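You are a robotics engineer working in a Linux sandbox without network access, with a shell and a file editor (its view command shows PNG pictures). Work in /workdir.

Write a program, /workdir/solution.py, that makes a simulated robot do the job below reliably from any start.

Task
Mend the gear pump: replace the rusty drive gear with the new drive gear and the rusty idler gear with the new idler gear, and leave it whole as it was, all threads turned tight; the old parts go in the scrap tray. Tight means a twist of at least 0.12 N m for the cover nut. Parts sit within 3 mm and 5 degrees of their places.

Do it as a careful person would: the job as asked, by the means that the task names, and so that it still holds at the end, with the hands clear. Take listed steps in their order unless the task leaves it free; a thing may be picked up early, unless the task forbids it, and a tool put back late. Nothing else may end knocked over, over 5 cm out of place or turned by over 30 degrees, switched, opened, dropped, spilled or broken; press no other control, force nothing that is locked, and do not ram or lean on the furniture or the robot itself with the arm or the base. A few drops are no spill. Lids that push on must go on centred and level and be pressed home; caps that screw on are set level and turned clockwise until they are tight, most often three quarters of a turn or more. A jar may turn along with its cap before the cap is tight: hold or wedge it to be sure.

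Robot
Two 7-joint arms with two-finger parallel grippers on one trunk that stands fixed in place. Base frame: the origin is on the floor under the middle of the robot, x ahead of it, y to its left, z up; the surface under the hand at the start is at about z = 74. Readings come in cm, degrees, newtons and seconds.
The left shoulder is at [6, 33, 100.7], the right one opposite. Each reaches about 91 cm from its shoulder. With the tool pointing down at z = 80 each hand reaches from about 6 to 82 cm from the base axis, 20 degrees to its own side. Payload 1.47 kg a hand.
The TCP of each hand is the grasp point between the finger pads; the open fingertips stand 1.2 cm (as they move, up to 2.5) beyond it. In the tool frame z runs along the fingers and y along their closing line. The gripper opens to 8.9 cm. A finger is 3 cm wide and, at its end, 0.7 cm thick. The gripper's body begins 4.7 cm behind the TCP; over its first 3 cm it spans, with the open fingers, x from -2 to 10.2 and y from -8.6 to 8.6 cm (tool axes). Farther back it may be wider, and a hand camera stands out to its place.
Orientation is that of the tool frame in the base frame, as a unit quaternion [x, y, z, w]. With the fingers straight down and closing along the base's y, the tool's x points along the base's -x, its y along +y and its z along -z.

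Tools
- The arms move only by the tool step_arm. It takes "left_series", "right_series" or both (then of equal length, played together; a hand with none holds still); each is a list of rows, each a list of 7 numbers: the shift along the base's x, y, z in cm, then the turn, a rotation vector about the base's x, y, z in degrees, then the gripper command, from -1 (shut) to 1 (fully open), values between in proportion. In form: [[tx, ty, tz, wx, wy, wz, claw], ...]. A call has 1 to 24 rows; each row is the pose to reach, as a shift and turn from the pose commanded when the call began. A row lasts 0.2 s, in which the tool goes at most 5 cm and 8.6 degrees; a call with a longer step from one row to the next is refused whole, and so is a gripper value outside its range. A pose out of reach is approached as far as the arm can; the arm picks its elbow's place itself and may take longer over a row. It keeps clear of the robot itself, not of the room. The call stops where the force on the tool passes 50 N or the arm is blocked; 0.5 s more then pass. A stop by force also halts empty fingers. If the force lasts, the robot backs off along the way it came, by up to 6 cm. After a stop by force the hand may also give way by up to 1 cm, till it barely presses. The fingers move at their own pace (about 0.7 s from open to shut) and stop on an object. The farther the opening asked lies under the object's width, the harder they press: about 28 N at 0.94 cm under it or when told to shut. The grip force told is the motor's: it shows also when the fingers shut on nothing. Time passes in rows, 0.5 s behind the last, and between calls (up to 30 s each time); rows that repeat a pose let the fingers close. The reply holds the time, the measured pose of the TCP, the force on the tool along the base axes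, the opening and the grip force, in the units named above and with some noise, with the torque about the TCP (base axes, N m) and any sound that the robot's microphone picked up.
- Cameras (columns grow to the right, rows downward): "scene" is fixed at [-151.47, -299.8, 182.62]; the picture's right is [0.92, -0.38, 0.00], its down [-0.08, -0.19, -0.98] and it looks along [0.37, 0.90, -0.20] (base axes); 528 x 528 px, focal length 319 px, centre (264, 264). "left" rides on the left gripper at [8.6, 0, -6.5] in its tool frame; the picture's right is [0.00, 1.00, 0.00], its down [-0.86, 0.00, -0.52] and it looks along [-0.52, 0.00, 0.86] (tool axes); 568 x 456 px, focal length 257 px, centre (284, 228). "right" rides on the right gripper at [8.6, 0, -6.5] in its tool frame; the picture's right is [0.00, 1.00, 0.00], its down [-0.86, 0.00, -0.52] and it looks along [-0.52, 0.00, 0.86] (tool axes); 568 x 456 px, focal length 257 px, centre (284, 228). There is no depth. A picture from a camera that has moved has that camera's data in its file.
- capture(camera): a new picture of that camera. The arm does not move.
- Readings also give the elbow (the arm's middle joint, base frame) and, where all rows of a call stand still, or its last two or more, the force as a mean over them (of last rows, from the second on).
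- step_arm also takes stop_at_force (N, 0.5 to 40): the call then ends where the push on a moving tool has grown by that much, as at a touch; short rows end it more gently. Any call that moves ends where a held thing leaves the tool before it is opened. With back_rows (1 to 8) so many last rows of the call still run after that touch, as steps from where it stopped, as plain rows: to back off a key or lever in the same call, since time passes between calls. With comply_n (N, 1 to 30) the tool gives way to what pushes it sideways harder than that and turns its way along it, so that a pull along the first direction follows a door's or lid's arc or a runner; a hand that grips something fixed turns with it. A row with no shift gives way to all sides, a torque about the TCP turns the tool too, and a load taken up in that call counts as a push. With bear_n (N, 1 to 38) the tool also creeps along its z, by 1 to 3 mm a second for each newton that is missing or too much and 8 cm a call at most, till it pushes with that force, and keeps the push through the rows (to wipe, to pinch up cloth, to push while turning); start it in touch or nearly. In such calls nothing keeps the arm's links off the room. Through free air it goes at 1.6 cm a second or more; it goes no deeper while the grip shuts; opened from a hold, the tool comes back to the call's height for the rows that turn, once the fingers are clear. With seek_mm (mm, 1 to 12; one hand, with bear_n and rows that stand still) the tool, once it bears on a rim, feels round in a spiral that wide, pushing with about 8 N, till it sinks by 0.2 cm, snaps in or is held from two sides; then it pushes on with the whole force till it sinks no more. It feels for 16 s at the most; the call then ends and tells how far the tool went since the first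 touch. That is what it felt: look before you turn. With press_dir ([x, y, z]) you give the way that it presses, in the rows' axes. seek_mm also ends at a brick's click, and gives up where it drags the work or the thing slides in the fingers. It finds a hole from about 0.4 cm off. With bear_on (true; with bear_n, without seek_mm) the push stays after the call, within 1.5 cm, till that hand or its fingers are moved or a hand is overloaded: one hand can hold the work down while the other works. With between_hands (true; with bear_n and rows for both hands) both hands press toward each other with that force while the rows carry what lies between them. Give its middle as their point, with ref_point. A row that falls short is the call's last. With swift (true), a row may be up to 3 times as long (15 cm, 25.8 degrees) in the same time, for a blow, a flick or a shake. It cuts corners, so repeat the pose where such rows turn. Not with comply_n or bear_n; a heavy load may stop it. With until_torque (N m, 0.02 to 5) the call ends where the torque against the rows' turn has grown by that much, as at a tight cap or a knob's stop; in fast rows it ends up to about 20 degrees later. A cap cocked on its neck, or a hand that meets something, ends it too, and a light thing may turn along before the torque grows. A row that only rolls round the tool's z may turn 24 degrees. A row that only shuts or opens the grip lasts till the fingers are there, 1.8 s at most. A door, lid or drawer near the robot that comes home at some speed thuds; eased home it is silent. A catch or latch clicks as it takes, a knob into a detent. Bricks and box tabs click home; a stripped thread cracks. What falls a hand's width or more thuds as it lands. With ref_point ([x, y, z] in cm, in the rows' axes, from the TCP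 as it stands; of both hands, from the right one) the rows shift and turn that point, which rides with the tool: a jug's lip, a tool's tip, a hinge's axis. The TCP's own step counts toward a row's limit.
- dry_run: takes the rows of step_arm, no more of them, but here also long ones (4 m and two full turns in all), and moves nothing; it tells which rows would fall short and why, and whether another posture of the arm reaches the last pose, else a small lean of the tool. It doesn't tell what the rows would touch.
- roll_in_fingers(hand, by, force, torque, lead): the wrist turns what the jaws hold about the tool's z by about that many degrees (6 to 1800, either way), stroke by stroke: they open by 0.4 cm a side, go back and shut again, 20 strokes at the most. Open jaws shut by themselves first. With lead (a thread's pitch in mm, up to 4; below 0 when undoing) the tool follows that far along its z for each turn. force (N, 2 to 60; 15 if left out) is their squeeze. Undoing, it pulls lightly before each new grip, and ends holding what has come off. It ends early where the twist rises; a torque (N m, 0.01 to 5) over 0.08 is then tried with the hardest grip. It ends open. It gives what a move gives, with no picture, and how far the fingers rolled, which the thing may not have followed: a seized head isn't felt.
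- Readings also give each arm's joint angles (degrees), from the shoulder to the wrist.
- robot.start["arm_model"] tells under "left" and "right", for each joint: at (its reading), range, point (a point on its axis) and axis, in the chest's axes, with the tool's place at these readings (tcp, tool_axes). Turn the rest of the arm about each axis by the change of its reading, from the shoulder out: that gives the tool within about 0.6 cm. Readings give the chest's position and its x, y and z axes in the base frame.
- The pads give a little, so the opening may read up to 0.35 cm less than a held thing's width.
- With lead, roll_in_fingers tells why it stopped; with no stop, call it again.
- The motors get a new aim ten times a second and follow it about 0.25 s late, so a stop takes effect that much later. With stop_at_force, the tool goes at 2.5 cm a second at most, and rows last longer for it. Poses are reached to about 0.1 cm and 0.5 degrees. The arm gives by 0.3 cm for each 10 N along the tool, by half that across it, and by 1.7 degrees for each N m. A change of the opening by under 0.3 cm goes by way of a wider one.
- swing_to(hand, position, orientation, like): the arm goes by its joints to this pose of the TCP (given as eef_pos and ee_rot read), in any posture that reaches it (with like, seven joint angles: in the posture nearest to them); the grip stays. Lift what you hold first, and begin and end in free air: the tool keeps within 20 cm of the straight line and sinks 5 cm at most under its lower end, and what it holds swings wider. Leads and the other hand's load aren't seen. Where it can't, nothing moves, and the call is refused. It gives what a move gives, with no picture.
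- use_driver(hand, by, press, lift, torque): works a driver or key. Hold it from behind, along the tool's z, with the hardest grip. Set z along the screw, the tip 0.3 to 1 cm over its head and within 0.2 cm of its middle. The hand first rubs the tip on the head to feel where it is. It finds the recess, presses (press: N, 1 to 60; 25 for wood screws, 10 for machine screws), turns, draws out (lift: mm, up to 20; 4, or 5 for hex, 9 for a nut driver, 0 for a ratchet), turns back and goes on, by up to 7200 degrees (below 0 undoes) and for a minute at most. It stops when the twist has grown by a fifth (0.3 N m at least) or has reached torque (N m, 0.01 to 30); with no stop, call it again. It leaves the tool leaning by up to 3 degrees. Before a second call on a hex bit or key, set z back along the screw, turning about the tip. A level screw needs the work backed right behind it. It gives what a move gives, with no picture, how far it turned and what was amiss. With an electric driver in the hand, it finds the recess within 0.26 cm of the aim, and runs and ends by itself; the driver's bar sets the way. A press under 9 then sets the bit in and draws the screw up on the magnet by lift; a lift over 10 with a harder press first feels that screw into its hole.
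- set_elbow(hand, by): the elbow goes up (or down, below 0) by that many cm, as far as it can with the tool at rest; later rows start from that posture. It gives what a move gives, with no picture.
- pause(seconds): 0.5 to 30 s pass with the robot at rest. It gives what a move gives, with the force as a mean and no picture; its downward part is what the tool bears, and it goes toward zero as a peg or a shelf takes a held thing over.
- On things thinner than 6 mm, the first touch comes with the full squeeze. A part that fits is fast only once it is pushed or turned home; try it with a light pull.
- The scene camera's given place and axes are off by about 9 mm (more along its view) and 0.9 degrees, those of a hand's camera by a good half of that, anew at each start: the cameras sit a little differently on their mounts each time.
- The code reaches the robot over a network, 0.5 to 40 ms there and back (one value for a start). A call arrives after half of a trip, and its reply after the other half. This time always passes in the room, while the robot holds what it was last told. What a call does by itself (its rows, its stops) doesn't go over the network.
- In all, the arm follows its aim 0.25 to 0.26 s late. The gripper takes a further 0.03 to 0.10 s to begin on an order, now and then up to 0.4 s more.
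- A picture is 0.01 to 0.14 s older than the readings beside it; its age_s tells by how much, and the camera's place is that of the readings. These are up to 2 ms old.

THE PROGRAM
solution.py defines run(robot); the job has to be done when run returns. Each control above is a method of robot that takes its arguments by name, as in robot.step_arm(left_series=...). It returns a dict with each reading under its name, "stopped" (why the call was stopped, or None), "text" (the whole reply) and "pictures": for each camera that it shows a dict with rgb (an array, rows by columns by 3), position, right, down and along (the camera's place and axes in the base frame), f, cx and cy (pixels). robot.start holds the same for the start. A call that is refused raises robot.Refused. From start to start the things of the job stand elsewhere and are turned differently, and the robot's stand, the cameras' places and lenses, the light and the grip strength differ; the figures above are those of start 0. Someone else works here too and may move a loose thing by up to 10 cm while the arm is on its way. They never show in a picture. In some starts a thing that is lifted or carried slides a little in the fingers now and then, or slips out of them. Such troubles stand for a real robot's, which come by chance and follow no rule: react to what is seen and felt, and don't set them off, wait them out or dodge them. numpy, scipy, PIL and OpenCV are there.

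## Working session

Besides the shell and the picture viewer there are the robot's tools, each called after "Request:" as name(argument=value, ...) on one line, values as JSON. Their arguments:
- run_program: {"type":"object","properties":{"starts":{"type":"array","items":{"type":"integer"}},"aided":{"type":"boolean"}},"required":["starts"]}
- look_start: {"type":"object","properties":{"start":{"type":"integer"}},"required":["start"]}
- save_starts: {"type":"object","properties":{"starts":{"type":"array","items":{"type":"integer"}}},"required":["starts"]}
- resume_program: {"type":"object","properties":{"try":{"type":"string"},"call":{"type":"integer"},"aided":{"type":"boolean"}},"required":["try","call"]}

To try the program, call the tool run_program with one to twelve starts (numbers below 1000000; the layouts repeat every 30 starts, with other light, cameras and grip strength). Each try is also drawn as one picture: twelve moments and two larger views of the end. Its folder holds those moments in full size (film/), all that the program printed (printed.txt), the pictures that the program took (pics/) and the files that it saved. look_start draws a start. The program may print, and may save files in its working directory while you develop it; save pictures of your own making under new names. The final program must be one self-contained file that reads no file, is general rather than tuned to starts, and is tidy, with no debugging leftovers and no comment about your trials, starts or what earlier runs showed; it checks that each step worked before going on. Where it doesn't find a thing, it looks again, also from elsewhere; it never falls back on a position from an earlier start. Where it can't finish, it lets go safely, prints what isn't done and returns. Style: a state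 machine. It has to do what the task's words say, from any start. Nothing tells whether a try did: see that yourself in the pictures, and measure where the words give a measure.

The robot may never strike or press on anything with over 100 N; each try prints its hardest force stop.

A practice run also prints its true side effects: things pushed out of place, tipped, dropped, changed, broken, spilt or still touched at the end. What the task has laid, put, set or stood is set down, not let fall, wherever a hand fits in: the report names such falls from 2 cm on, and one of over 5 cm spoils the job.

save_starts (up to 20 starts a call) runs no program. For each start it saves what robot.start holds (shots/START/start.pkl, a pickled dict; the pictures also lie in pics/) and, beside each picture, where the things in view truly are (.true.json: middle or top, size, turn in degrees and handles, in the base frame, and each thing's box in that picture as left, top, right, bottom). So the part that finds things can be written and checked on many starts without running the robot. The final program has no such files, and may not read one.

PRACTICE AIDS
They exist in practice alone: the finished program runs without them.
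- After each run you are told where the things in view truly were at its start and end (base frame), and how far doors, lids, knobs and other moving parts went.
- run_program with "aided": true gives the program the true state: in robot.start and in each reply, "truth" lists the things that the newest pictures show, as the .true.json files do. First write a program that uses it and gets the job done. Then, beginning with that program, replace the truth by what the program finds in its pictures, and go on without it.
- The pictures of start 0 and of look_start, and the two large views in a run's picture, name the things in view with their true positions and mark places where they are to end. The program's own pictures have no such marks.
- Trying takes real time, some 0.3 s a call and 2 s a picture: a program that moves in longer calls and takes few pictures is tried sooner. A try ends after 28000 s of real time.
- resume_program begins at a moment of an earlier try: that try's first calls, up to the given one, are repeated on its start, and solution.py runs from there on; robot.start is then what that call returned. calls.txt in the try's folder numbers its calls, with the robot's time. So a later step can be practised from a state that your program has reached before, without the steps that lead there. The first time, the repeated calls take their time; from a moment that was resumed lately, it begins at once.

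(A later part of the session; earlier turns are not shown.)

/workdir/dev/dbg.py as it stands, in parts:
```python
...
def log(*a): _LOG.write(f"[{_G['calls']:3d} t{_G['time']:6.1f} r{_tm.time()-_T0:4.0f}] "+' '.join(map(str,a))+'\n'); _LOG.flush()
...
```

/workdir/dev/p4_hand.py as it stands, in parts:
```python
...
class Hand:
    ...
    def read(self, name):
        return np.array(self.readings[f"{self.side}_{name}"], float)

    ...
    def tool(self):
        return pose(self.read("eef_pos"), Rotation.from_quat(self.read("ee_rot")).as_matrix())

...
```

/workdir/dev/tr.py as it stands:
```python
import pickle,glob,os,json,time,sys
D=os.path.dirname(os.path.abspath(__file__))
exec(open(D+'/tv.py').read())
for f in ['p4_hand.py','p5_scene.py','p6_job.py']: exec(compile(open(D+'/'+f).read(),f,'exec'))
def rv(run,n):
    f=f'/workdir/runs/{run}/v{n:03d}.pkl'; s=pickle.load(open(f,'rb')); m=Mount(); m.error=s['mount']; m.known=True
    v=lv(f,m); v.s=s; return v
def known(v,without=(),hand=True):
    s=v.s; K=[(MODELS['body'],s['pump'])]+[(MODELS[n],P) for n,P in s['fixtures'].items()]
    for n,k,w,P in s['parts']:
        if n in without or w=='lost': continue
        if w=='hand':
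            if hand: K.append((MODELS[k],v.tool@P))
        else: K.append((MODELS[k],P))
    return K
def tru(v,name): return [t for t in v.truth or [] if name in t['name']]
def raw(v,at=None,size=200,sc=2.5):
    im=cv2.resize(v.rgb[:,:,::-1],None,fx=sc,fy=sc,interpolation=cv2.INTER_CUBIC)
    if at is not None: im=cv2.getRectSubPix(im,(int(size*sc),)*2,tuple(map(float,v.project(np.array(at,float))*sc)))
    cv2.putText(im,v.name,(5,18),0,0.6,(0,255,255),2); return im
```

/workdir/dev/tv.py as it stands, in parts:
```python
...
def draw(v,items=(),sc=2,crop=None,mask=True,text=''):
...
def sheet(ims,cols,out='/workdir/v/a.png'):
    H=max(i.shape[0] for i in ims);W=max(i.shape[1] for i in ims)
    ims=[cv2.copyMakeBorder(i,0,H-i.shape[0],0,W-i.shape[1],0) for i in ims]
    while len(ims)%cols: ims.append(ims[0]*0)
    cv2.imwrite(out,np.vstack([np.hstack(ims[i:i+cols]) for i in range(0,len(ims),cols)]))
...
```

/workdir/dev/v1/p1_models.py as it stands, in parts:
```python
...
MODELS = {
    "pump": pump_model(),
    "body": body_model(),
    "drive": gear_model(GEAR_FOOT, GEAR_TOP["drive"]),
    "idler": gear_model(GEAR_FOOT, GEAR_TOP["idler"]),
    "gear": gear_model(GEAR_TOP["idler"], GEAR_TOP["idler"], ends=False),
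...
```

```bash
cd /workdir/runs; for s in 2 7 10 15 18 22 28 5; do echo == $s; tail -1 016_start$s/log.txt | cut -c1-150; done; echo; cat > /workdir/dev/lg.sh <<'E'
#!/bin/bash
# lg.sh run from_call to_call [width]
awk -v a=$2 -v b=$3 '{s=substr($0,2); n=s+0; if ($0 !~ /^\[/ || (n>=a && n<=b)) print}' /workdir/runs/$1/log.txt | sed -e 's/; the commanded pose is now the measured one//; s/stop_at_force/saf/' | cut -c1-${4:-220}
E
chmod +x /workdir/dev/lg.sh; /workdir/dev/lg.sh 016_start2 215 300
```

```text
== 2
[298 t 539.7 r1022] PRINT Not done: new idler gear to the pump; wear plate to the pump; pump cover to the pump; cover nut to the pump; cover nut to th
== 7
[463 t 858.3 r1510] PRINT The pump is mended.
== 10
[218 t 429.4 r 857] PRINT Not done: rusty idler gear to the tray; new drive gear to the pump; new idler gear to the pump; wear plate to the pump; pump
== 15
[403 t 755.9 r1305] PRINT The pump is mended.
== 18
[570 t 911.9 r1443] PRINT Not done: cover nut to the pump.
== 22
[446 t 873.5 r1572] PRINT The pump is mended.
== 28
[148 t 174.0 r 393]    step_ l n6  [ 44.88  -0.02 101.98] F [-1.0, 1.2, 0.1] T [0.0, 0.0, 0.02] op 8.89 0.1 j [22, 6, 19, 101, -2, 73, -138] 
== 5
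[372 t 726.0 r1300] PRINT The pump is mended.

[215 t 427.9 r 862]    step_ l n2 {'saf': 15} [ 61.09 -17.63  83.19] F [0.6, 0.1, -2.4] T [0.01, 0.0, -0.03] op 1.42 19.7 j [55, 58, -24, 60, 28, 53, -24] 
[215 t 427.9 r 862] STATE mount new drive gear
[217 t 431.5 r 867]    step_ l n11  [46.02 10.68 95.72] F [-0.6, 0.4, -2.5] T [0.01, 0.03, 0.01] op 1.42 19.6 j [60, -12, -33, 134, 2, 44, -34] 
[219 t 432.5 r 870]   LOOK 29 left aim-tool [-0.22 -0.   -0.03  0.02  0.2  -0.14]
[219 t 432.5 r 870]   REFIT new drive gear held score 0.49 change [-0.01 -0.03  0.01] [-0.4 -0.2 -0.6] mid [46.24 10.37 92.23] y0.7 t0.4 TRUE [46.2, 10.3, 92.2] y-30.0 t0 0.1s
[219 t 432.5 r 870]   PLACE [46.   10.34 79.58] tilt 0 twist,lean -31.0 15.0 cam 0.3
[220 t 433.8 r 872]    step_ l n2  [45.84 10.72 89.33] F [-0.1, 0.3, -2.0] T [0.04, -0.04, 0.04] op 1.42 19.7 j [61, -5, -34, 139, 9, 33, -40] 
[221 t 438.1 r 878]    step_ l n21 {'saf': 4} [45.84 10.62 84.22] F [-0.6, 1.3, -1.4] T [0.03, 0.02, -0.02] op 1.35 19.9 j [61, 3, -33, 141, 22, 25, -51] stopped in row 19 (left hand): FORCE; lies on the row's line, as f
[222 t 440.1 r 880]    step_ l n2  [45.85 10.61 84.22] F [0.0, 0.08, -0.33] T [0.03, 0.01, 0.03] op 2.93 0.1 j [61, 3, -33, 141, 22, 25, -51] 
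[223 t 441.1 r 881]    step_ l n2  [45.61 10.72 90.21] F [-0.4, 0.4, -0.4] T [-0.02, -0.01, 0.02] op 2.93 0.1 j [60, -7, -33, 139, 8, 34, -39] 
[225 t 442.1 r 883]   LOOK 30 left aim-tool [ 0.16 -0.03  0.04 -0.14  0.16 -0.14]
[225 t 442.1 r 884]   REFIT new drive gear seated score 0.60 change [ 0.03  0.01 -0.12] [-0.1  0.1  2.7] mid [46.03 10.35 80.32] y2.7 t0.1 TRUE [46.0, 10.3, 80.3] y-27.0 t0 0.6s
[225 t 442.1 r 884] STATE pick_up new idler gear
[227 t 445.8 r 887]    step_ l n11  [ 43.77 -12.05  83.02] F [-0.1, -0.6, 0.5] T [0.0, -0.01, -0.02] op 8.86 0.1 j [73, 32, -25, 101, 13, 48, 46] 
[227 t 445.8 r 887]   GRIP left width 4.0 mounts False lean in part 120 twist,lean 53.0 5.0 gaps 0.75
[229 t 446.9 r 890]   LOOK 31 left aim-tool [-0.   -0.02  0.1  -0.02 -0.06 -0.1 ]
[229 t 446.9 r 890]   REFIT new idler gear  score 0.58 change [-0.03  0.04 -0.  ] [-0.  -0.  -0.2] mid [ 44.01 -11.94  76.48] y-152.3 t124.6 TRUE [44.0, -12.0, 76.4] y63.0 t125 0.1s
[230 t 448.3 r 891]    step_ l n1  [ 43.71 -11.99  82.03] F [0.3, 0.6, -0.1] T [-0.02, 0.0, -0.02] op 5.46 0.0 j [73, 33, -25, 101, 13, 46, 46] 
[231 t 450.9 r 894]    step_ l n10 {'saf': 6} [ 43.78 -11.99  77.5 ] F [0.1, 0.6, 1.0] T [-0.01, 0.02, -0.01] op 5.46 0.1 j [71, 37, -23, 102, 15, 41, 44] 
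[232 t 452.5 r 896]    step_ l n2  [ 43.76 -11.98  77.5 ] F [0.0, 0.08, 0.08] T [0.01, -0.03, 0.0] op 4.02 19.8 j [71, 37, -23, 102, 15, 41, 44] 
[233 t 453.4 r 897]    step_ l n2 {'saf': 15} [ 43.79 -11.93  78.52] F [-0.4, 1.0, -1.9] T [-0.02, -0.01, 0.0] op 4.02 20.0 j [71, 36, -23, 102, 14, 42, 44] 
[233 t 453.4 r 897] STATE set_aside new idler gear
[235 t 457.6 r 905]    step_ l n16  [58.15 44.48 90.42] F [0.8, -0.5, -2.2] T [0.04, -0.01, -0.02] op 4.02 20.5 j [6, 48, -39, 64, 30, 106, 0] 
[236 t 458.8 r 907]    set_e l n0 {'by': 15} [58.11 44.56 90.46] F [0.2, 0.6, -1.9] T [-0.02, -0.03, 0.01] op 4.02 20.0 j [-7, 43, -15, 66, 16, 102, 9] 
[238 t 459.8 r 910]   LOOK 32 left aim-tool [ 0.15 -0.13  0.15  0.02  0.06 -0.24]
[238 t 459.8 r 910]   REFIT new idler gear held score 0.52 change [-0.03 -0.06  0.02] [-0.6  0.  -0.6] mid [57.71 44.37 89.45] y-59.3 t90.1 TRUE [57.8, 44.4, 89.4] y120.0 t91 0.1s
[238 t 459.8 r 910]   PLACE [57.5  44.   76.08] tilt 90 twist,lean 18.0 30.0 cam -0.5
[239 t 461.3 r 912]    step_ l n3  [58.29 44.67 79.46] F [-1.2, -1.0, -2.4] T [0.03, 0.02, 0.01] op 4.02 19.8 j [-7, 50, -14, 72, 16, 89, 7] 
[240 t 464.2 r 915]    step_ l n16 {'saf': 3} [58.35 44.43 77.06] F [-0.2, -0.1, -2.2] T [0.03, -0.01, -0.04] op 4.02 19.9 j [-6, 52, -14, 73, 17, 86, 6] stopped in row 12 (left hand): FORCE; lies on the row's line, as f
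[241 t 465.4 r 917]    step_ l n2  [58.3  44.45 77.05] F [0.03, -0.12, -0.39] T [0.0, 0.0, -0.01] op 5.5 0.0 j [-6, 52, -14, 73, 17, 86, 6] 
[242 t 466.3 r 918]    step_ l n2  [58.25 44.44 84.  ] F [-0.3, 0.2, 0.1] T [-0.01, -0.05, 0.0] op 5.5 0.2 j [-7, 46, -14, 71, 16, 94, 8] 
[242 t 466.3 r 918] STATE hunt new idler gear
[244 t 468.2 r 919]    step_ l n6  [57.58 43.98 90.99] F [-0.1, -0.6, 0.4] T [-0.02, -0.04, 0.01] op 8.89 0.0 j [4, 15, -18, 109, 5, 57, 12] 
[246 t 469.2 r 921]   LOOK 33 left aim-tool [-0.    0.03  0.04 -0.08 -0.14 -0.14]
[248 t 471.3 r 923]    step_ l n7  [54.22 43.18 90.65] F [-0.6, -0.1, 0.2] T [0.0, 0.0, -0.03] op 8.89 0.1 j [-2, 0, -10, 133, 0, 32, -75] 
[250 t 472.3 r 925]   LOOK 34 left aim-tool [ 0.04  0.11  0.   -0.13  0.01 -0.12]
[252 t 475.4 r 928]    step_ l n12  [57.6  44.   91.02] F [0.3, 0.1, 0.1] T [0.01, -0.02, 0.0] op 8.89 0.1 j [5, 15, -18, 109, 5, 57, 132] 
[254 t 476.4 r 930]   LOOK 35 left aim-tool [-0.03  0.03  0.04 -0.22  0.07 -0.08]
[254 t 476.4 r 933]   FIND_GEAR idler [57.5  44.01 76.04] axis [-0.86 -0.51  0.  ] 0.43 TRUE [57.9, 44.3, 76.0] y120.0 t90 3.3s
[254 t 476.4 r 933]   LOOKS_RUSTY False 0.0s
[254 t 476.4 r 933]   EXAMINE [57.6  44.   74.08] 4.0 True [('new idler gear', 'loose')]
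[254 t 476.4 r 933] STATE pick_up new idler gear
[256 t 483.1 r 939]    step_ l n13  [54.28 41.97 82.78] F [0.2, 0.9, 0.3] T [-0.01, -0.04, 0.0] op 8.89 0.0 j [3, 9, -14, 137, -126, 15, 143] 
[256 t 483.1 r 939]   GRIP left width 1.4 mounts True lean in part 45 twist,lean 20.0 45.0 gaps 0.39
[258 t 484.2 r 941]   LOOK 36 left aim-tool [-0.1   0.1  -0.02  0.15 -0.12  0.08]
[258 t 484.2 r 941]   REFIT new idler gear  score 0.43 change [ 0.    0.03 -0.  ] [-0.  -0.  -0.2] mid [57.93 44.29 76.04] y-58.8 t89.8 TRUE [57.9, 44.3, 76.0] y120.0 t90 0.1s
[259 t 485.7 r 942]    step_ l n1  [54.2  42.   81.79] F [1.2, -0.3, 0.3] T [-0.01, 0.02, -0.02] op 2.91 0.0 j [3, 11, -13, 137, -128, 16, 146] 
[260 t 488.2 r 945]    step_ l n10 {'saf': 6} [54.17 42.07 77.3 ] F [0.1, -0.3, -0.6] T [0.01, 0.05, 0.02] op 2.91 0.0 j [4, 19, -12, 135, -138, 19, 159] 
[261 t 489.4 r 946]    step_ l n2  [54.12 42.08 77.29] F [-0.21, 0.04, -0.05] T [0.04, 0.0, 0.03] op 1.39 19.6 j [4, 19, -12, 135, -138, 19, 159] 
[262 t 490.3 r 948]    step_ l n2 {'saf': 15} [54.1  42.03 78.3 ] F [-0.1, -0.3, -2.0] T [-0.05, 0.03, -0.02] op 1.39 19.8 j [4, 17, -13, 135, -137, 18, 157] 
[262 t 490.3 r 948] STATE mount new idler gear
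[264 t 495.1 r 955]    step_ l n21  [45.97  5.54 95.37] F [0.9, -1.0, -2.7] T [-0.05, 0.06, -0.03] op 1.39 19.7 j [41, 30, 12, 84, -34, 103, -36] 
[266 t 496.2 r 958]   LOOK 37 left aim-tool [-0.06  0.01 -0.02  0.04 -0.01 -0.15]
[266 t 496.2 r 958]   REFIT new idler gear held score 0.25 change [-1.11 -0.    1.81] [  2.5 -28.2   0.1] mid [46.15  9.13 90.48] y-110.8 t28.2 TRUE [46.1, 8.2, 91.1] y49.0 t31 0.1s
[266 t 496.2 r 958]   PLACE [46.    6.74 79.58] tilt 0 twist,lean -58.0 45.0 cam -0.7
[267 t 497.5 r 960]    step_ l n2  [45.89  4.72 90.48] F [1.0, -1.3, 0.4] T [-0.04, -0.04, -0.01] op 1.39 19.7 j [41, 33, 12, 87, -34, 98, -33] stopped in row 2 (left hand): the force on the tool passed its limit at 50 N
[267 t 497.5 r 960] PRINT In mount: the left hand fell 1.8 cm and 1 degrees short (stopped in row 2 (left hand): the force on the tool passed its limit at 50 N (the readings are from after the stop))
[267 t 497.5 r 960] STATE recover new idler gear
[268 t 500.1 r 965]    step_ l n10 {'saf': 15} [45.84  4.62 95.39] F [-0.5, 0.3, -1.8] T [-0.05, 0.01, 0.01] op 1.39 19.4 j [41, 30, 12, 83, -33, 103, -36] 
[268 t 500.1 r 965] STATE mount new idler gear
[270 t 500.9 r 966]    step_ l n1  [45.89  5.51 95.34] F [-0.5, -0.3, -1.8] T [-0.06, 0.01, 0.01] op 1.39 19.3 j [41, 30, 12, 84, -34, 103, -37] 
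[272 t 501.9 r 969]   LOOK 38 left aim-tool [ 0.06  0.03 -0.03  0.14 -0.18  0.04]
[272 t 501.9 r 969]   REFIT new idler gear held score 0.44 change [ 0.22 -0.   -1.1 ] [ 0.6 14.6 -0.5] mid [45.87  5.72 91.58] y-108.3 t14.8 TRUE [46.0, 8.1, 92.2] y44.0 t46 0.1s
[272 t 501.9 r 969]   SLID
[272 t 501.9 r 969] PRINT In mount: no hand has a clear way there
[272 t 501.9 r 969] STATE recover new idler gear
[272 t 501.9 r 969] STATE set_aside new idler gear
[274 t 506.5 r 975]    step_ l n16  [57.78 39.44 90.89] F [-0.2, -0.2, -1.8] T [0.0, 0.06, 0.01] op 1.39 19.6 j [10, 1, -16, 136, -36, 18, 55] 
[276 t 507.6 r 977]   LOOK 39 left aim-tool [-0.01  0.04 -0.2   0.2  -0.24 -0.02]
[276 t 507.6 r 977]   REFIT new idler gear held score 0.17 change [-1.1   0.    1.96] [  1.4 -14.2  -0.3] mid [60.98 41.21 87.41] y-18.9 t75.6 TRUE [59.9, 40.6, 87.6] y172.0 t29 0.0s
[276 t 507.6 r 977]   PLACE [60.5  41.   76.09] tilt 90 twist,lean 22.0 30.0 cam 0.5
[277 t 508.9 r 979]    step_ l n3  [57.98 39.38 80.27] F [-1.9, -0.1, 7.8] T [0.12, -0.24, -0.01] op 1.39 20.3 j [18, 20, -29, 133, -63, 1, 84] 
[278 t 510.0 r 980]    step_ l n16 {'saf': 3} [57.89 39.39 80.26] F [-0.3, -0.8, -0.1] T [0.0, -0.04, -0.03] op 1.39 19.5 j [18, 20, -30, 133, -64, 1, 84] stopped in row 3 (left hand): FORCE; lies on the row's line, as f
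[278 t 510.0 r 980] PRINT In set_aside: the new idler gear did not come to rest where it should
[278 t 510.0 r 980] STATE recover new idler gear
[279 t 513.4 r 985]    step_ l n14 {'saf': 15} [57.74 39.5  87.21] F [-0.6, -0.9, -2.5] T [-0.04, 0.06, -0.01] op 1.39 19.7 j [9, 6, -17, 136, -43, 13, 62] 
[279 t 513.4 r 985] STATE set_aside new idler gear
[281 t 515.9 r 988]    step_ l n6  [42.77 50.22 91.26] F [0.8, -0.2, -1.9] T [-0.02, 0.0, -0.01] op 1.39 19.7 j [-2, -24, -28, 160, -42, 16, 36] 
[283 t 517.0 r 990]   LOOK 40 left aim-tool [-0.03 -0.22 -0.54  0.01 -0.06  0.07]
[283 t 517.0 r 990]   REFIT new idler gear held score 0.17 change [-0.87  0.    1.85] [ -2.  -13.5   0.1] mid [46.14 52.03 87.97] y-17.4 t76.4 TRUE [45.1, 51.5, 88.0] y169.0 t35 0.0s
[283 t 517.0 r 990]   PLACE [45.5  51.5  76.09] tilt 90 twist,lean 4.0 30.0 cam 0.5
[284 t 518.7 r 993]    step_ l n3  [42.73 49.96 80.35] F [-0.6, -0.7, 2.7] T [-0.01, -0.07, 0.01] op 1.39 19.3 j [-32, 6, 0, 142, -140, -3, 137] 
[285 t 519.7 r 994]    step_ l n16 {'saf': 3} [42.72 49.95 80.34] F [-0.7, 0.1, 0.0] T [0.01, -0.02, 0.0] op 1.39 20.2 j [-32, 5, -1, 143, -139, -2, 136] stopped in row 2 (left hand): FORCE; lies on the row's line, as fa
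[285 t 519.7 r 994] PRINT In set_aside: the new idler gear did not come to rest where it should
[285 t 519.7 r 994] STATE recover new idler gear
[286 t 523.1 r 999]    step_ l n14 {'saf': 15} [42.84 50.02 87.38] F [-0.5, 0.9, -0.9] T [-0.05, 0.01, -0.04] op 1.39 20.0 j [-10, -15, -23, 161, -48, 5, 42] 
[286 t 523.1 r 999] STATE set_aside new idler gear
[288 t 527.9 r1007]    step_ l n19  [27.4   3.51 91.33] F [-0.1, 0.2, -2.0] T [0.05, 0.02, -0.05] op 1.39 19.8 j [84, -38, -42, 163, -7, 25, -41] 
[289 t 529.3 r1010]    set_e l n0 {'by': 15} [27.42  3.49 91.37] F [-0.3, -0.5, -1.6] T [0.06, 0.0, 0.04] op 1.39 19.7 j [58, -30, -11, 162, 31, 29, -68] 
[291 t 530.4 r1013]   LOOK 41 left aim-tool [ 0.11  0.11 -0.67 -0.31 -0.13 -0.16]
[291 t 530.4 r1013]   REFIT new idler gear held score 0.20 change [-1.58 -0.    2.35] [ -2.  -24.8  -0.5] mid [27.37  0.11 87.23] y-120.2 t65.0 TRUE [27.4, 0.9, 88.1] y50.0 t35 0.0s
[291 t 530.4 r1013]   PLACE [27.5   0.5  76.09] tilt 90 twist,lean -37.0 30.0 cam 0.5
[292 t 531.8 r1015]    step_ l n3  [27.43  3.62 80.33] F [-1.4, -1.0, 0.6] T [-0.08, 0.04, -0.04] op 1.39 20.2 j [83, -7, -30, 159, 81, 15, -115] 
[293 t 532.7 r1016]    step_ l n16 {'saf': 3} [27.42  3.64 80.31] F [-0.3, 1.0, 0.2] T [-0.01, -0.02, 0.02] op 1.39 19.9 j [83, -7, -30, 159, 81, 15, -115] stopped in row 2 (left hand): FORCE; lies on the row's line, as 
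[294 t 533.9 r1017]    step_ l n2  [27.43  3.63 80.32] F [-0.03, 0.1, -0.3] T [-0.01, 0.0, -0.03] op 2.92 0.2 j [83, -7, -30, 159, 81, 15, -115] 
[295 t 534.9 r1018]    step_ l n2  [27.66  3.66 87.24] F [0.3, 0.7, 0.6] T [0.02, -0.01, -0.01] op 2.92 0.0 j [66, -23, -18, 164, 40, 20, -78] 
[295 t 534.9 r1018] STATE finish new idler gear
[295 t 534.9 r1018] STATE recover new idler gear
[296 t 535.6 r1019]    step_ l n1  [27.56  3.58 90.81] F [-0.3, 0.4, 0.2] T [-0.06, -0.02, 0.01] op 2.92 0.2 j [59, -29, -13, 162, 32, 27, -70] 
[298 t 539.7 r1022]    step_ l n17  [ 42.15  48.08 105.7 ] F [-0.5, 0.2, -0.5] T [-0.01, 0.0, 0.0] op 8.89 0.1 j [-3, -18, -17, 119, -5, 78, 4] 
[298 t 539.7 r1022] PRINT Not done: new idler gear to the pump; wear plate to the pump; pump cover to the pump; cover nut to the pump; cover nut to the pump.
```

```bash
cd /workdir/dev; cat > t43.py <<'E'
exec(open('/workdir/dev/tr.py').read())
ims=[]
for n in (36,37,38,39,40,41):
    v=rv('016_start2',n); P=[(w,p) for nm,k,w,p in v.s['parts'] if nm=='new idler gear'][0]
    P=v.tool@P[1] if P[0]=='hand' else P[1]
    im=draw(v,[(MODELS['idler'],P)],sc=2,crop=260); ims.append(im)
sheet(ims,3)
E
python3 -c "__file__='/workdir/dev/t43.py'; exec(open(__file__).read())"
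```

```text
(no output)
```

View /workdir/v/a.png

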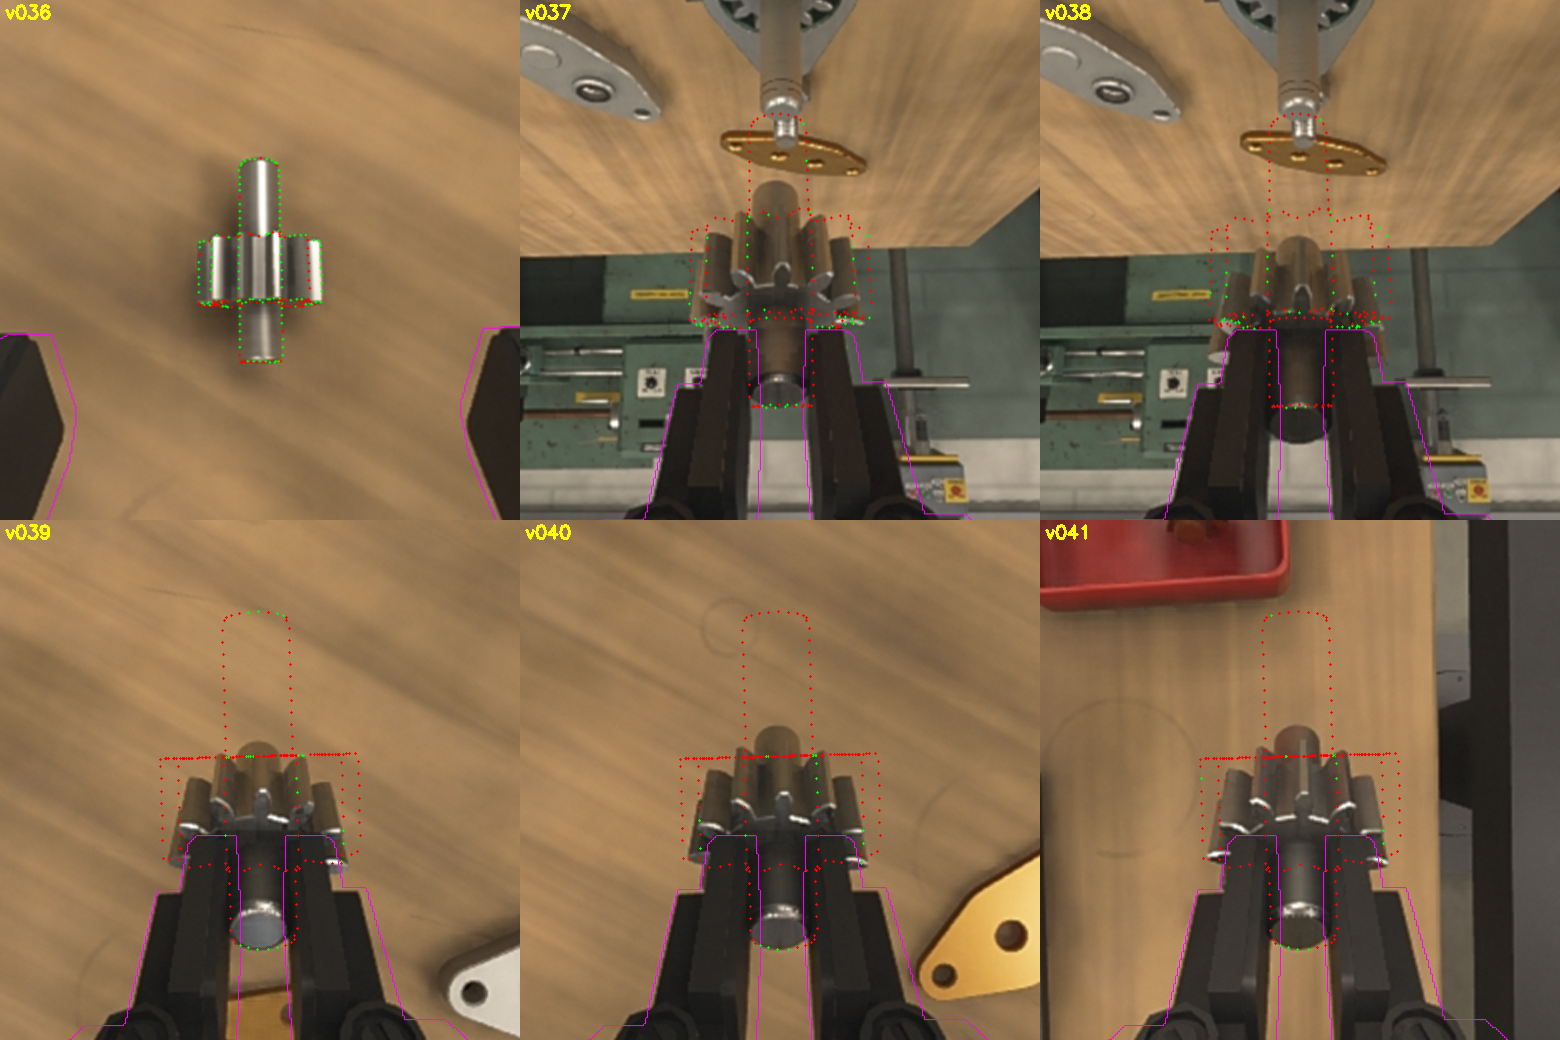

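```bash
cd /workdir/dev; ./lg.sh 016_start10 170 218 200 | grep -v "^\[.*step_" | head -60; echo; ./lg.sh 016_start28 40 150 200 | grep -v "step_\|LOOK"; tail -5 ../runs/016_start28/printed.txt; tail -3 ../runs/016_start28/calls.txt | cut -c1-300; ls ../runs/016_start28 | head -50 | tr '\n' ' '
```

```text
[172 t 362.0 r 782] STATE scrap rusty drive gear
[176 t 365.8 r 789]   LOOK 23 left aim-tool [-0.06 -0.16  0.06 -0.17 -0.09 -0.32]
[176 t 365.8 r 789]   REFIT rusty drive gear held score 0.40 change [-0.11 -0.01  0.09] [ 0.   0.6 -0.1] mid [ 39.63 -18.3   90.46] y0.4 t58.4 TRUE [39.6, -18.3, 90.6] y-90.0 t58 0.1s
[176 t 365.8 r 789]   PLACE [ 39.58 -19.17  77.04] tilt 58 twist,lean -35.0 58.0 cam 0.8
[176 t 365.8 r 789]   TRAY moved False [ 39.51 -17.26  74.04] [ 0. -0. -1.] TRUE [39.6, -17.4, 75.7] y-91.0 t0
[182 t 373.6 r 798]   LOOK 24 left aim-tool [ 0.01 -0.18  0.11  0.01 -0.05 -0.25]
[182 t 373.6 r 798]   TRAY moved False [ 39.53 -17.27  74.04] [ 0. -0. -1.] TRUE [39.5, -17.4, 75.7] y-91.0 t0
[182 t 373.6 r 798] STATE pick_up rusty idler gear
[184 t 377.8 r 802]   GRIP left width 1.4 mounts True lean in part 0 twist,lean -30.0 0.0 gaps 0.33
[188 t 385.3 r 808] STATE scrap rusty idler gear
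[188 t 385.3 r 809] PRINT In scrap: no hand has a clear way there
[188 t 385.3 r 809] STATE recover rusty idler gear
[189 t 389.1 r 813] STATE scrap rusty idler gear
[189 t 389.1 r 813] PRINT In scrap: no hand has a clear way there
[189 t 389.1 r 813] STATE recover rusty idler gear
[189 t 389.1 r 813] STATE scrap rusty idler gear
[189 t 389.1 r 813] PRINT In scrap: no hand has a clear way there
[189 t 389.1 r 813] STATE recover rusty idler gear
[189 t 389.1 r 813] STATE set_aside rusty idler gear
[193 t 394.0 r 820]   LOOK 25 left aim-tool [-0.16  0.27 -0.15 -0.08  0.2   0.09]
[193 t 394.0 r 820]   REFIT rusty idler gear held score 0.55 change [ 0.01 -0.04  0.02] [ 0.1  0.7 -0.4] mid [47.18 48.25 90.99] y105.3 t0.8 TRUE [47.2, 48.2, 90.9] y15.0 t1 0.1s
[193 t 394.0 r 820]   PLACE [47.   48.5  77.88] tilt 0 twist,lean 9.0 0.0 cam -0.0
[197 t 400.5 r 826] STATE pick_up rusty idler gear
[199 t 402.9 r 828]   GRIP left width 1.4 mounts True lean in part 0 twist,lean 39.0 0.0 gaps 0.33
[201 t 403.9 r 829]   LOOK 26 left aim-tool [-0.06 -0.04  0.17  0.09 -0.04  0.06]
[201 t 403.9 r 830]   REFIT rusty idler gear  score 0.67 change [0.04 0.01 0.  ] [0.  0.  0.3] mid [47.02 48.45 77.39] y105.2 t0.2 TRUE [47.1, 48.5, 77.4] y15.0 t0 0.1s
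[205 t 410.8 r 836] STATE scrap rusty idler gear
[205 t 410.8 r 837] PRINT In scrap: no hand has a clear way there
[205 t 410.8 r 837] STATE recover rusty idler gear
[206 t 414.4 r 840] STATE scrap rusty idler gear
[206 t 414.4 r 840] PRINT In scrap: no hand has a clear way there
[206 t 414.4 r 840] STATE finish rusty idler gear
[206 t 414.4 r 840] STATE recover rusty idler gear
[207 t 417.4 r 844] STATE set_aside rusty idler gear
[211 t 420.0 r 848]   LOOK 27 left aim-tool [-0.03  0.07  0.07  0.11 -0.03 -0.11]
[211 t 420.0 r 848]   REFIT rusty idler gear held score 0.53 change [ 0.01 -0.02 -0.07] [-0.1 -0.3  0.1] mid [47.05 48.44 90.89] y45.0 t0.4 TRUE [47.1, 48.4, 90.9] y-45.0 t1 0.1s
[211 t 420.0 r 848]   PLACE [47.   48.5  77.88] tilt 0 twist,lean -21.0 0.0 cam -0.0
[218 t 429.4 r 857]    set_e l n0 {'by': 15} [ 42.09  47.96 105.2 ] F [1.0, -0.5, 0.6] T [0.03, -0.01, 0.0] op 8.88 0.1 j [18, -21, -34, 120, -12, 78, 11] 
[218 t 429.4 r 857] PRINT Not done: rusty idler gear to the tray; new drive gear to the pump; new idler gear to the pump; wear plate to the pump; pump cover to the pump; cover nut to the pump; cover n

[ 44 t  55.3 r  67]   CALIBRATE [46.01 -1.45 74.07] [ 0.  -0.   0.1] score 0.72 mount [0.07 0.49 0.75] [0.  0.1 0. ] 2.9s
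[ 44 t  55.3 r  67] STATE survey 
[ 44 t  55.3 r  72]   FIND_FIXTURE tray [ 34.59 -27.25  74.08] [ 0.  -0.  -0.7] 0.63 4.3s
[ 44 t  55.3 r  75]   FIND_FIXTURE rack [ 52.9  -27.26  74.06] [-0.  -0.  -0.2] 0.65 3.2s
[ 44 t  55.3 r  79]   FIND_FIXTURE leaflet [ 57.5  -11.35  74.06] [  3.2 -62.9   5.3] 0.52 4.2s
[ 44 t  55.3 r  80]   STRANGERS [[31.0, -6.0], [46.5, -30.5], [21.5, 37.5], [26.0, 53.5], [21.5, -36.5], [86.5, 14.0]] 1.1s
[ 56 t  77.0 r 102]   FIND_GEAR idler [31.18 -5.87 77.96] axis [-0.  0.  1.] 0.58 TRUE [31.2, -5.9, 77.4] y-63.0 t0 4.7s
[ 56 t  77.0 r 102]   EXAMINE [31.   -6.   74.07] 2.5 True [('new drive gear', 'lost'), ('new idler gear', 'loose')]
[ 59 t  84.3 r 110]    set_e l n0 {'by': 15} [ 41.92  48.04 105.05] F [-0.1, -0.3, 0.0] T [0.05, 0.04, 0.03] op 8.89 0.1 j [22, -23, -38, 120, -14, 78, 13] 
[ 71 t  94.5 r 131]   FIND_GEAR drive [ 45.94 -30.71  76.3 ] axis [-0.91  0.05  0.4 ] 0.35 TRUE [45.1, -30.7, 76.5] y-99.0 t67 8.7s
[ 71 t  94.5 r 131]   EXAMINE [ 46.5  -30.5   74.07] 2.5 False [('new drive gear', 'lost')]
[ 76 t 104.0 r 140]    set_e l n0 {'by': 15} [21.54 37.59 89.49] F [-0.5, 0.0, -0.5] T [0.01, -0.03, -0.02] op 8.89 0.1 j [-10, -73, -7, 176, -7, 78, -9] 
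[ 79 t 105.0 r 143]    dry {'stopped': None, 'text': "left hand would fall short: row 6, 7, 8, 9 (row 6: the arm would meet the robot's body; short by 0.8 cm and 5.0 degrees; no clear pos
[ 80 t 105.0 r 143]    dry {'stopped': None, 'text': "left hand would fall short: row 7, 8, 9, 10, 11 (row 7: the arm would meet the robot's body; short by 1.0 cm and 6.0 degrees; no clea
[ 81 t 105.0 r 144]    dry {'stopped': None, 'text': "left hand would fall short: row 2, 3, 4, 5, 6, 7, 8, 9, 10, 11, 12, 13 (row 2: the arm would meet the robot's body; short by 2.9 cm a
[ 82 t 105.0 r 144]    dry {'stopped': None, 'text': "left hand would fall short: row 8, 9, 10, 11, 12, 13, 14, 15 (row 8: the arm would meet the robot's body; short by 0.0 cm and 13.0 de
[ 83 t 105.0 r 145]    dry {'stopped': None, 'text': "left hand would fall short: row 2, 3, 4, 5, 6, 7, 8, 9, 10, 11, 12, 13, 14, 15, 16, 17 (row 2: the arm would meet the robot's body; s
[ 84 t 105.0 r 154]    dry {'stopped': None, 'text': "left hand would fall short: row 1, 2, 3, 4, 5, 6, 7, 8, 9, 10, 11, 12, 13, 14, 15, 16, 17, 18, 19, 20, 21, 22, 23 (row 1: the arm wou
[ 87 t 108.8 r 157]    set_e l n0 {'by': 15} [21.49 37.48 89.54] F [-0.5, 1.5, -0.3] T [0.0, 0.01, -0.01] op 8.89 0.1 j [-36, -77, 20, 175, 19, 81, 87] 
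[ 92 t 114.0 r 163]    set_e l n0 {'by': 15} [21.49 37.49 89.57] F [0.2, -0.7, -0.3] T [0.04, -0.02, -0.02] op 8.89 0.0 j [-2, -75, -14, 176, -14, 79, -122] 
[ 94 t 115.0 r 168]   FIND_GEAR idler [20.19 35.99 76.34] axis [ 0.92  0.01 -0.39] 0.21 TRUE [31.2, -5.9, 77.4] y-63.0 t0 3.0s
[ 94 t 115.0 r 168]   EXAMINE [21.5  37.5  74.07] 2.5 False [('new drive gear', 'lost')]
[103 t 125.2 r 178]    dry {'stopped': None, 'text': 'left hand would fall short: row 6, 7, 8 (row 6: joint 2, 4 at its end (1 is at the shoulder); short by 0.6 cm and 3.0 degrees; anothe
[104 t 125.2 r 178]    dry {'stopped': None, 'text': 'left hand would fall short: row 8, 9, 10 (row 8: joint 2, 4 at its end (1 is at the shoulder); short by 2.0 cm and 0.0 degrees; anoth
[105 t 125.2 r 179]    dry {'stopped': None, 'text': "left hand would fall short: row 7, 8, 9, 10, 11, 12 (row 7: the arm would meet the robot's body; short by 0.7 cm and 5.0 degrees; ano
[106 t 125.2 r 179]    dry {'stopped': None, 'text': 'left hand would fall short: row 12, 13, 14 (row 12: joint 2, 4 at its end (1 is at the shoulder); short by 2.7 cm and 0.0 degrees; an
[107 t 125.2 r 180]    dry {'stopped': None, 'text': "left hand would fall short: row 7, 8, 9, 10, 11, 12, 13, 14, 15, 16 (row 7: the arm would meet the robot's body; short by 0.0 cm and 
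[108 t 125.2 r 181]    dry {'stopped': None, 'text': "left hand would fall short: row 10, 11, 12, 13, 14, 15, 16, 17, 18, 19, 20 (row 10: the arm would meet the robot's body; short by 1.1
[112 t 128.3 r 187]   FIND_GEAR idler [27.19 52.44 76.33] axis [-0.83  0.01 -0.56] 0.09 TRUE [31.2, -5.9, 77.4] y-63.0 t0 2.9s
[112 t 128.3 r 187]   EXAMINE [26.   53.5  74.07] 2.5 False [('new drive gear', 'lost')]
[119 t 137.5 r 196]    dry {'stopped': None, 'text': "right hand would fall short: row 6, 7, 8, 9 (row 6: the arm would meet the robot's body; short by 0.9 cm and 6.0 degrees; no clear po
[120 t 137.5 r 197]    dry {'stopped': None, 'text': "right hand would fall short: row 6, 7, 8, 9, 10, 11 (row 6: the arm would meet the robot's body; short by 0.0 cm and 3.0 degrees; no 
[121 t 137.5 r 198]    dry {'stopped': None, 'text': "right hand would fall short: row 2, 3, 4, 5, 6, 7, 8, 9, 10, 11, 12, 13 (row 2: the arm would meet the robot's body; short by 3.4 cm 
[122 t 137.5 r 198]    dry {'stopped': None, 'text': "right hand would fall short: row 8, 9, 10, 11, 12, 13, 14, 15 (row 8: the arm would meet the robot's body; short by 0.0 cm and 16.0 d
[123 t 137.5 r 200]    dry {'stopped': None, 'text': "right hand would fall short: row 2, 3, 4, 5, 6, 7, 8, 9, 10, 11, 12, 13, 14, 15, 16, 17 (row 2: the arm would meet the robot's body; 
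[124 t 137.5 r 211]    dry {'stopped': None, 'text': "right hand would fall short: row 3, 4, 5, 6, 7, 8, 9, 10, 11, 12, 13, 14, 15, 16, 17, 18, 19, 20, 21, 22, 23, 24 (row 3: the arm woul
[127 t 141.5 r 213]    set_e r n0 {'by': 15} [ 21.53 -36.49  89.59] F [0.6, -0.4, 0.3] T [0.0, 0.0, 0.04] op 8.87 0.1 j [-2, -75, -10, 176, -10, 79, -95] 
[130 t 142.5 r 218]    dry {'stopped': None, 'text': "right hand would fall short: row 1, 2, 3, 4, 5, 6, 7, 8, 9, 10, 11, 12, 13 (row 1: the arm would meet the robot's body; short by 0.4 
[131 t 142.5 r 219]    dry {'stopped': None, 'text': "right hand would fall short: row 2, 3, 4, 5, 6, 7, 8, 9, 10, 11, 12, 13, 14, 15 (row 2: the arm would meet the robot's body; short by
[132 t 142.5 r 221]    dry {'stopped': None, 'text': "right hand would fall short: row 1, 2, 3, 4, 5, 6, 7, 8, 9, 10, 11, 12, 13, 14, 15, 16, 17 (row 1: the arm would meet the robot's bod
[133 t 142.5 r 224]    dry {'stopped': None, 'text': "right hand would fall short: row 2, 3, 4, 5, 6, 7, 8, 9, 10, 11, 12, 13, 14, 15, 16, 17, 18, 19 (row 2: the arm would meet the robot'
[134 t 142.5 r 226]    dry {'stopped': None, 'text': "right hand would fall short: row 1, 2, 3, 4, 5, 6, 7, 8, 9, 10, 11, 12, 13, 14, 15, 16, 17, 18, 19, 20, 21 (row 1: the arm would meet
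[135 t 142.5 r 239]    dry {'stopped': None, 'text': "right hand would fall short: row 3, 4, 5, 6, 7, 8, 9, 10, 11, 12, 13, 14, 15, 16, 17, 18, 19, 20, 21, 22, 23, 24 (row 3: the arm woul
[138 t 147.8 r 244]    set_e r n0 {'by': 15} [ 21.52 -36.56  89.58] F [-0.4, 0.3, 0.3] T [0.03, 0.02, 0.0] op 8.87 0.1 j [-20, -75, 7, 176, 7, 79, 128] 
[140 t 148.8 r 248]   FIND_GEAR idler [ 20.38 -37.11  76.33] axis [ 0.96 -0.    0.26] 0.17 TRUE  3.1s
[140 t 148.8 r 248]   EXAMINE [ 21.5  -36.5   74.07] 2.5 False [('new drive gear', 'lost')]
[140 t 148.8 r 248] PRINT In survey: a new gear is not to be seen
[140 t 148.8 r 248] STATE recover 
[140 t 148.8 r 248] STATE survey 
t148.8 In survey: a new gear is not to be seen
148 174.0 s step_arm
149 177.9 s pause
150 178.6 s capture
calls.txt film film.png log.txt pics printed.txt solution.py v001.pkl v002.pkl v003.pkl v004.pkl v005.pkl v006.pkl v007.pkl v008.pkl v009.pkl v010.pkl v011.pkl v012.pkl v013.pkl v014.pkl v015.pkl v016.pkl v017.pkl v018.pkl v019.pkl v020.pkl v021.pkl v022.pkl v023.pkl v024.pkl v025.pkl v026.pkl 
```

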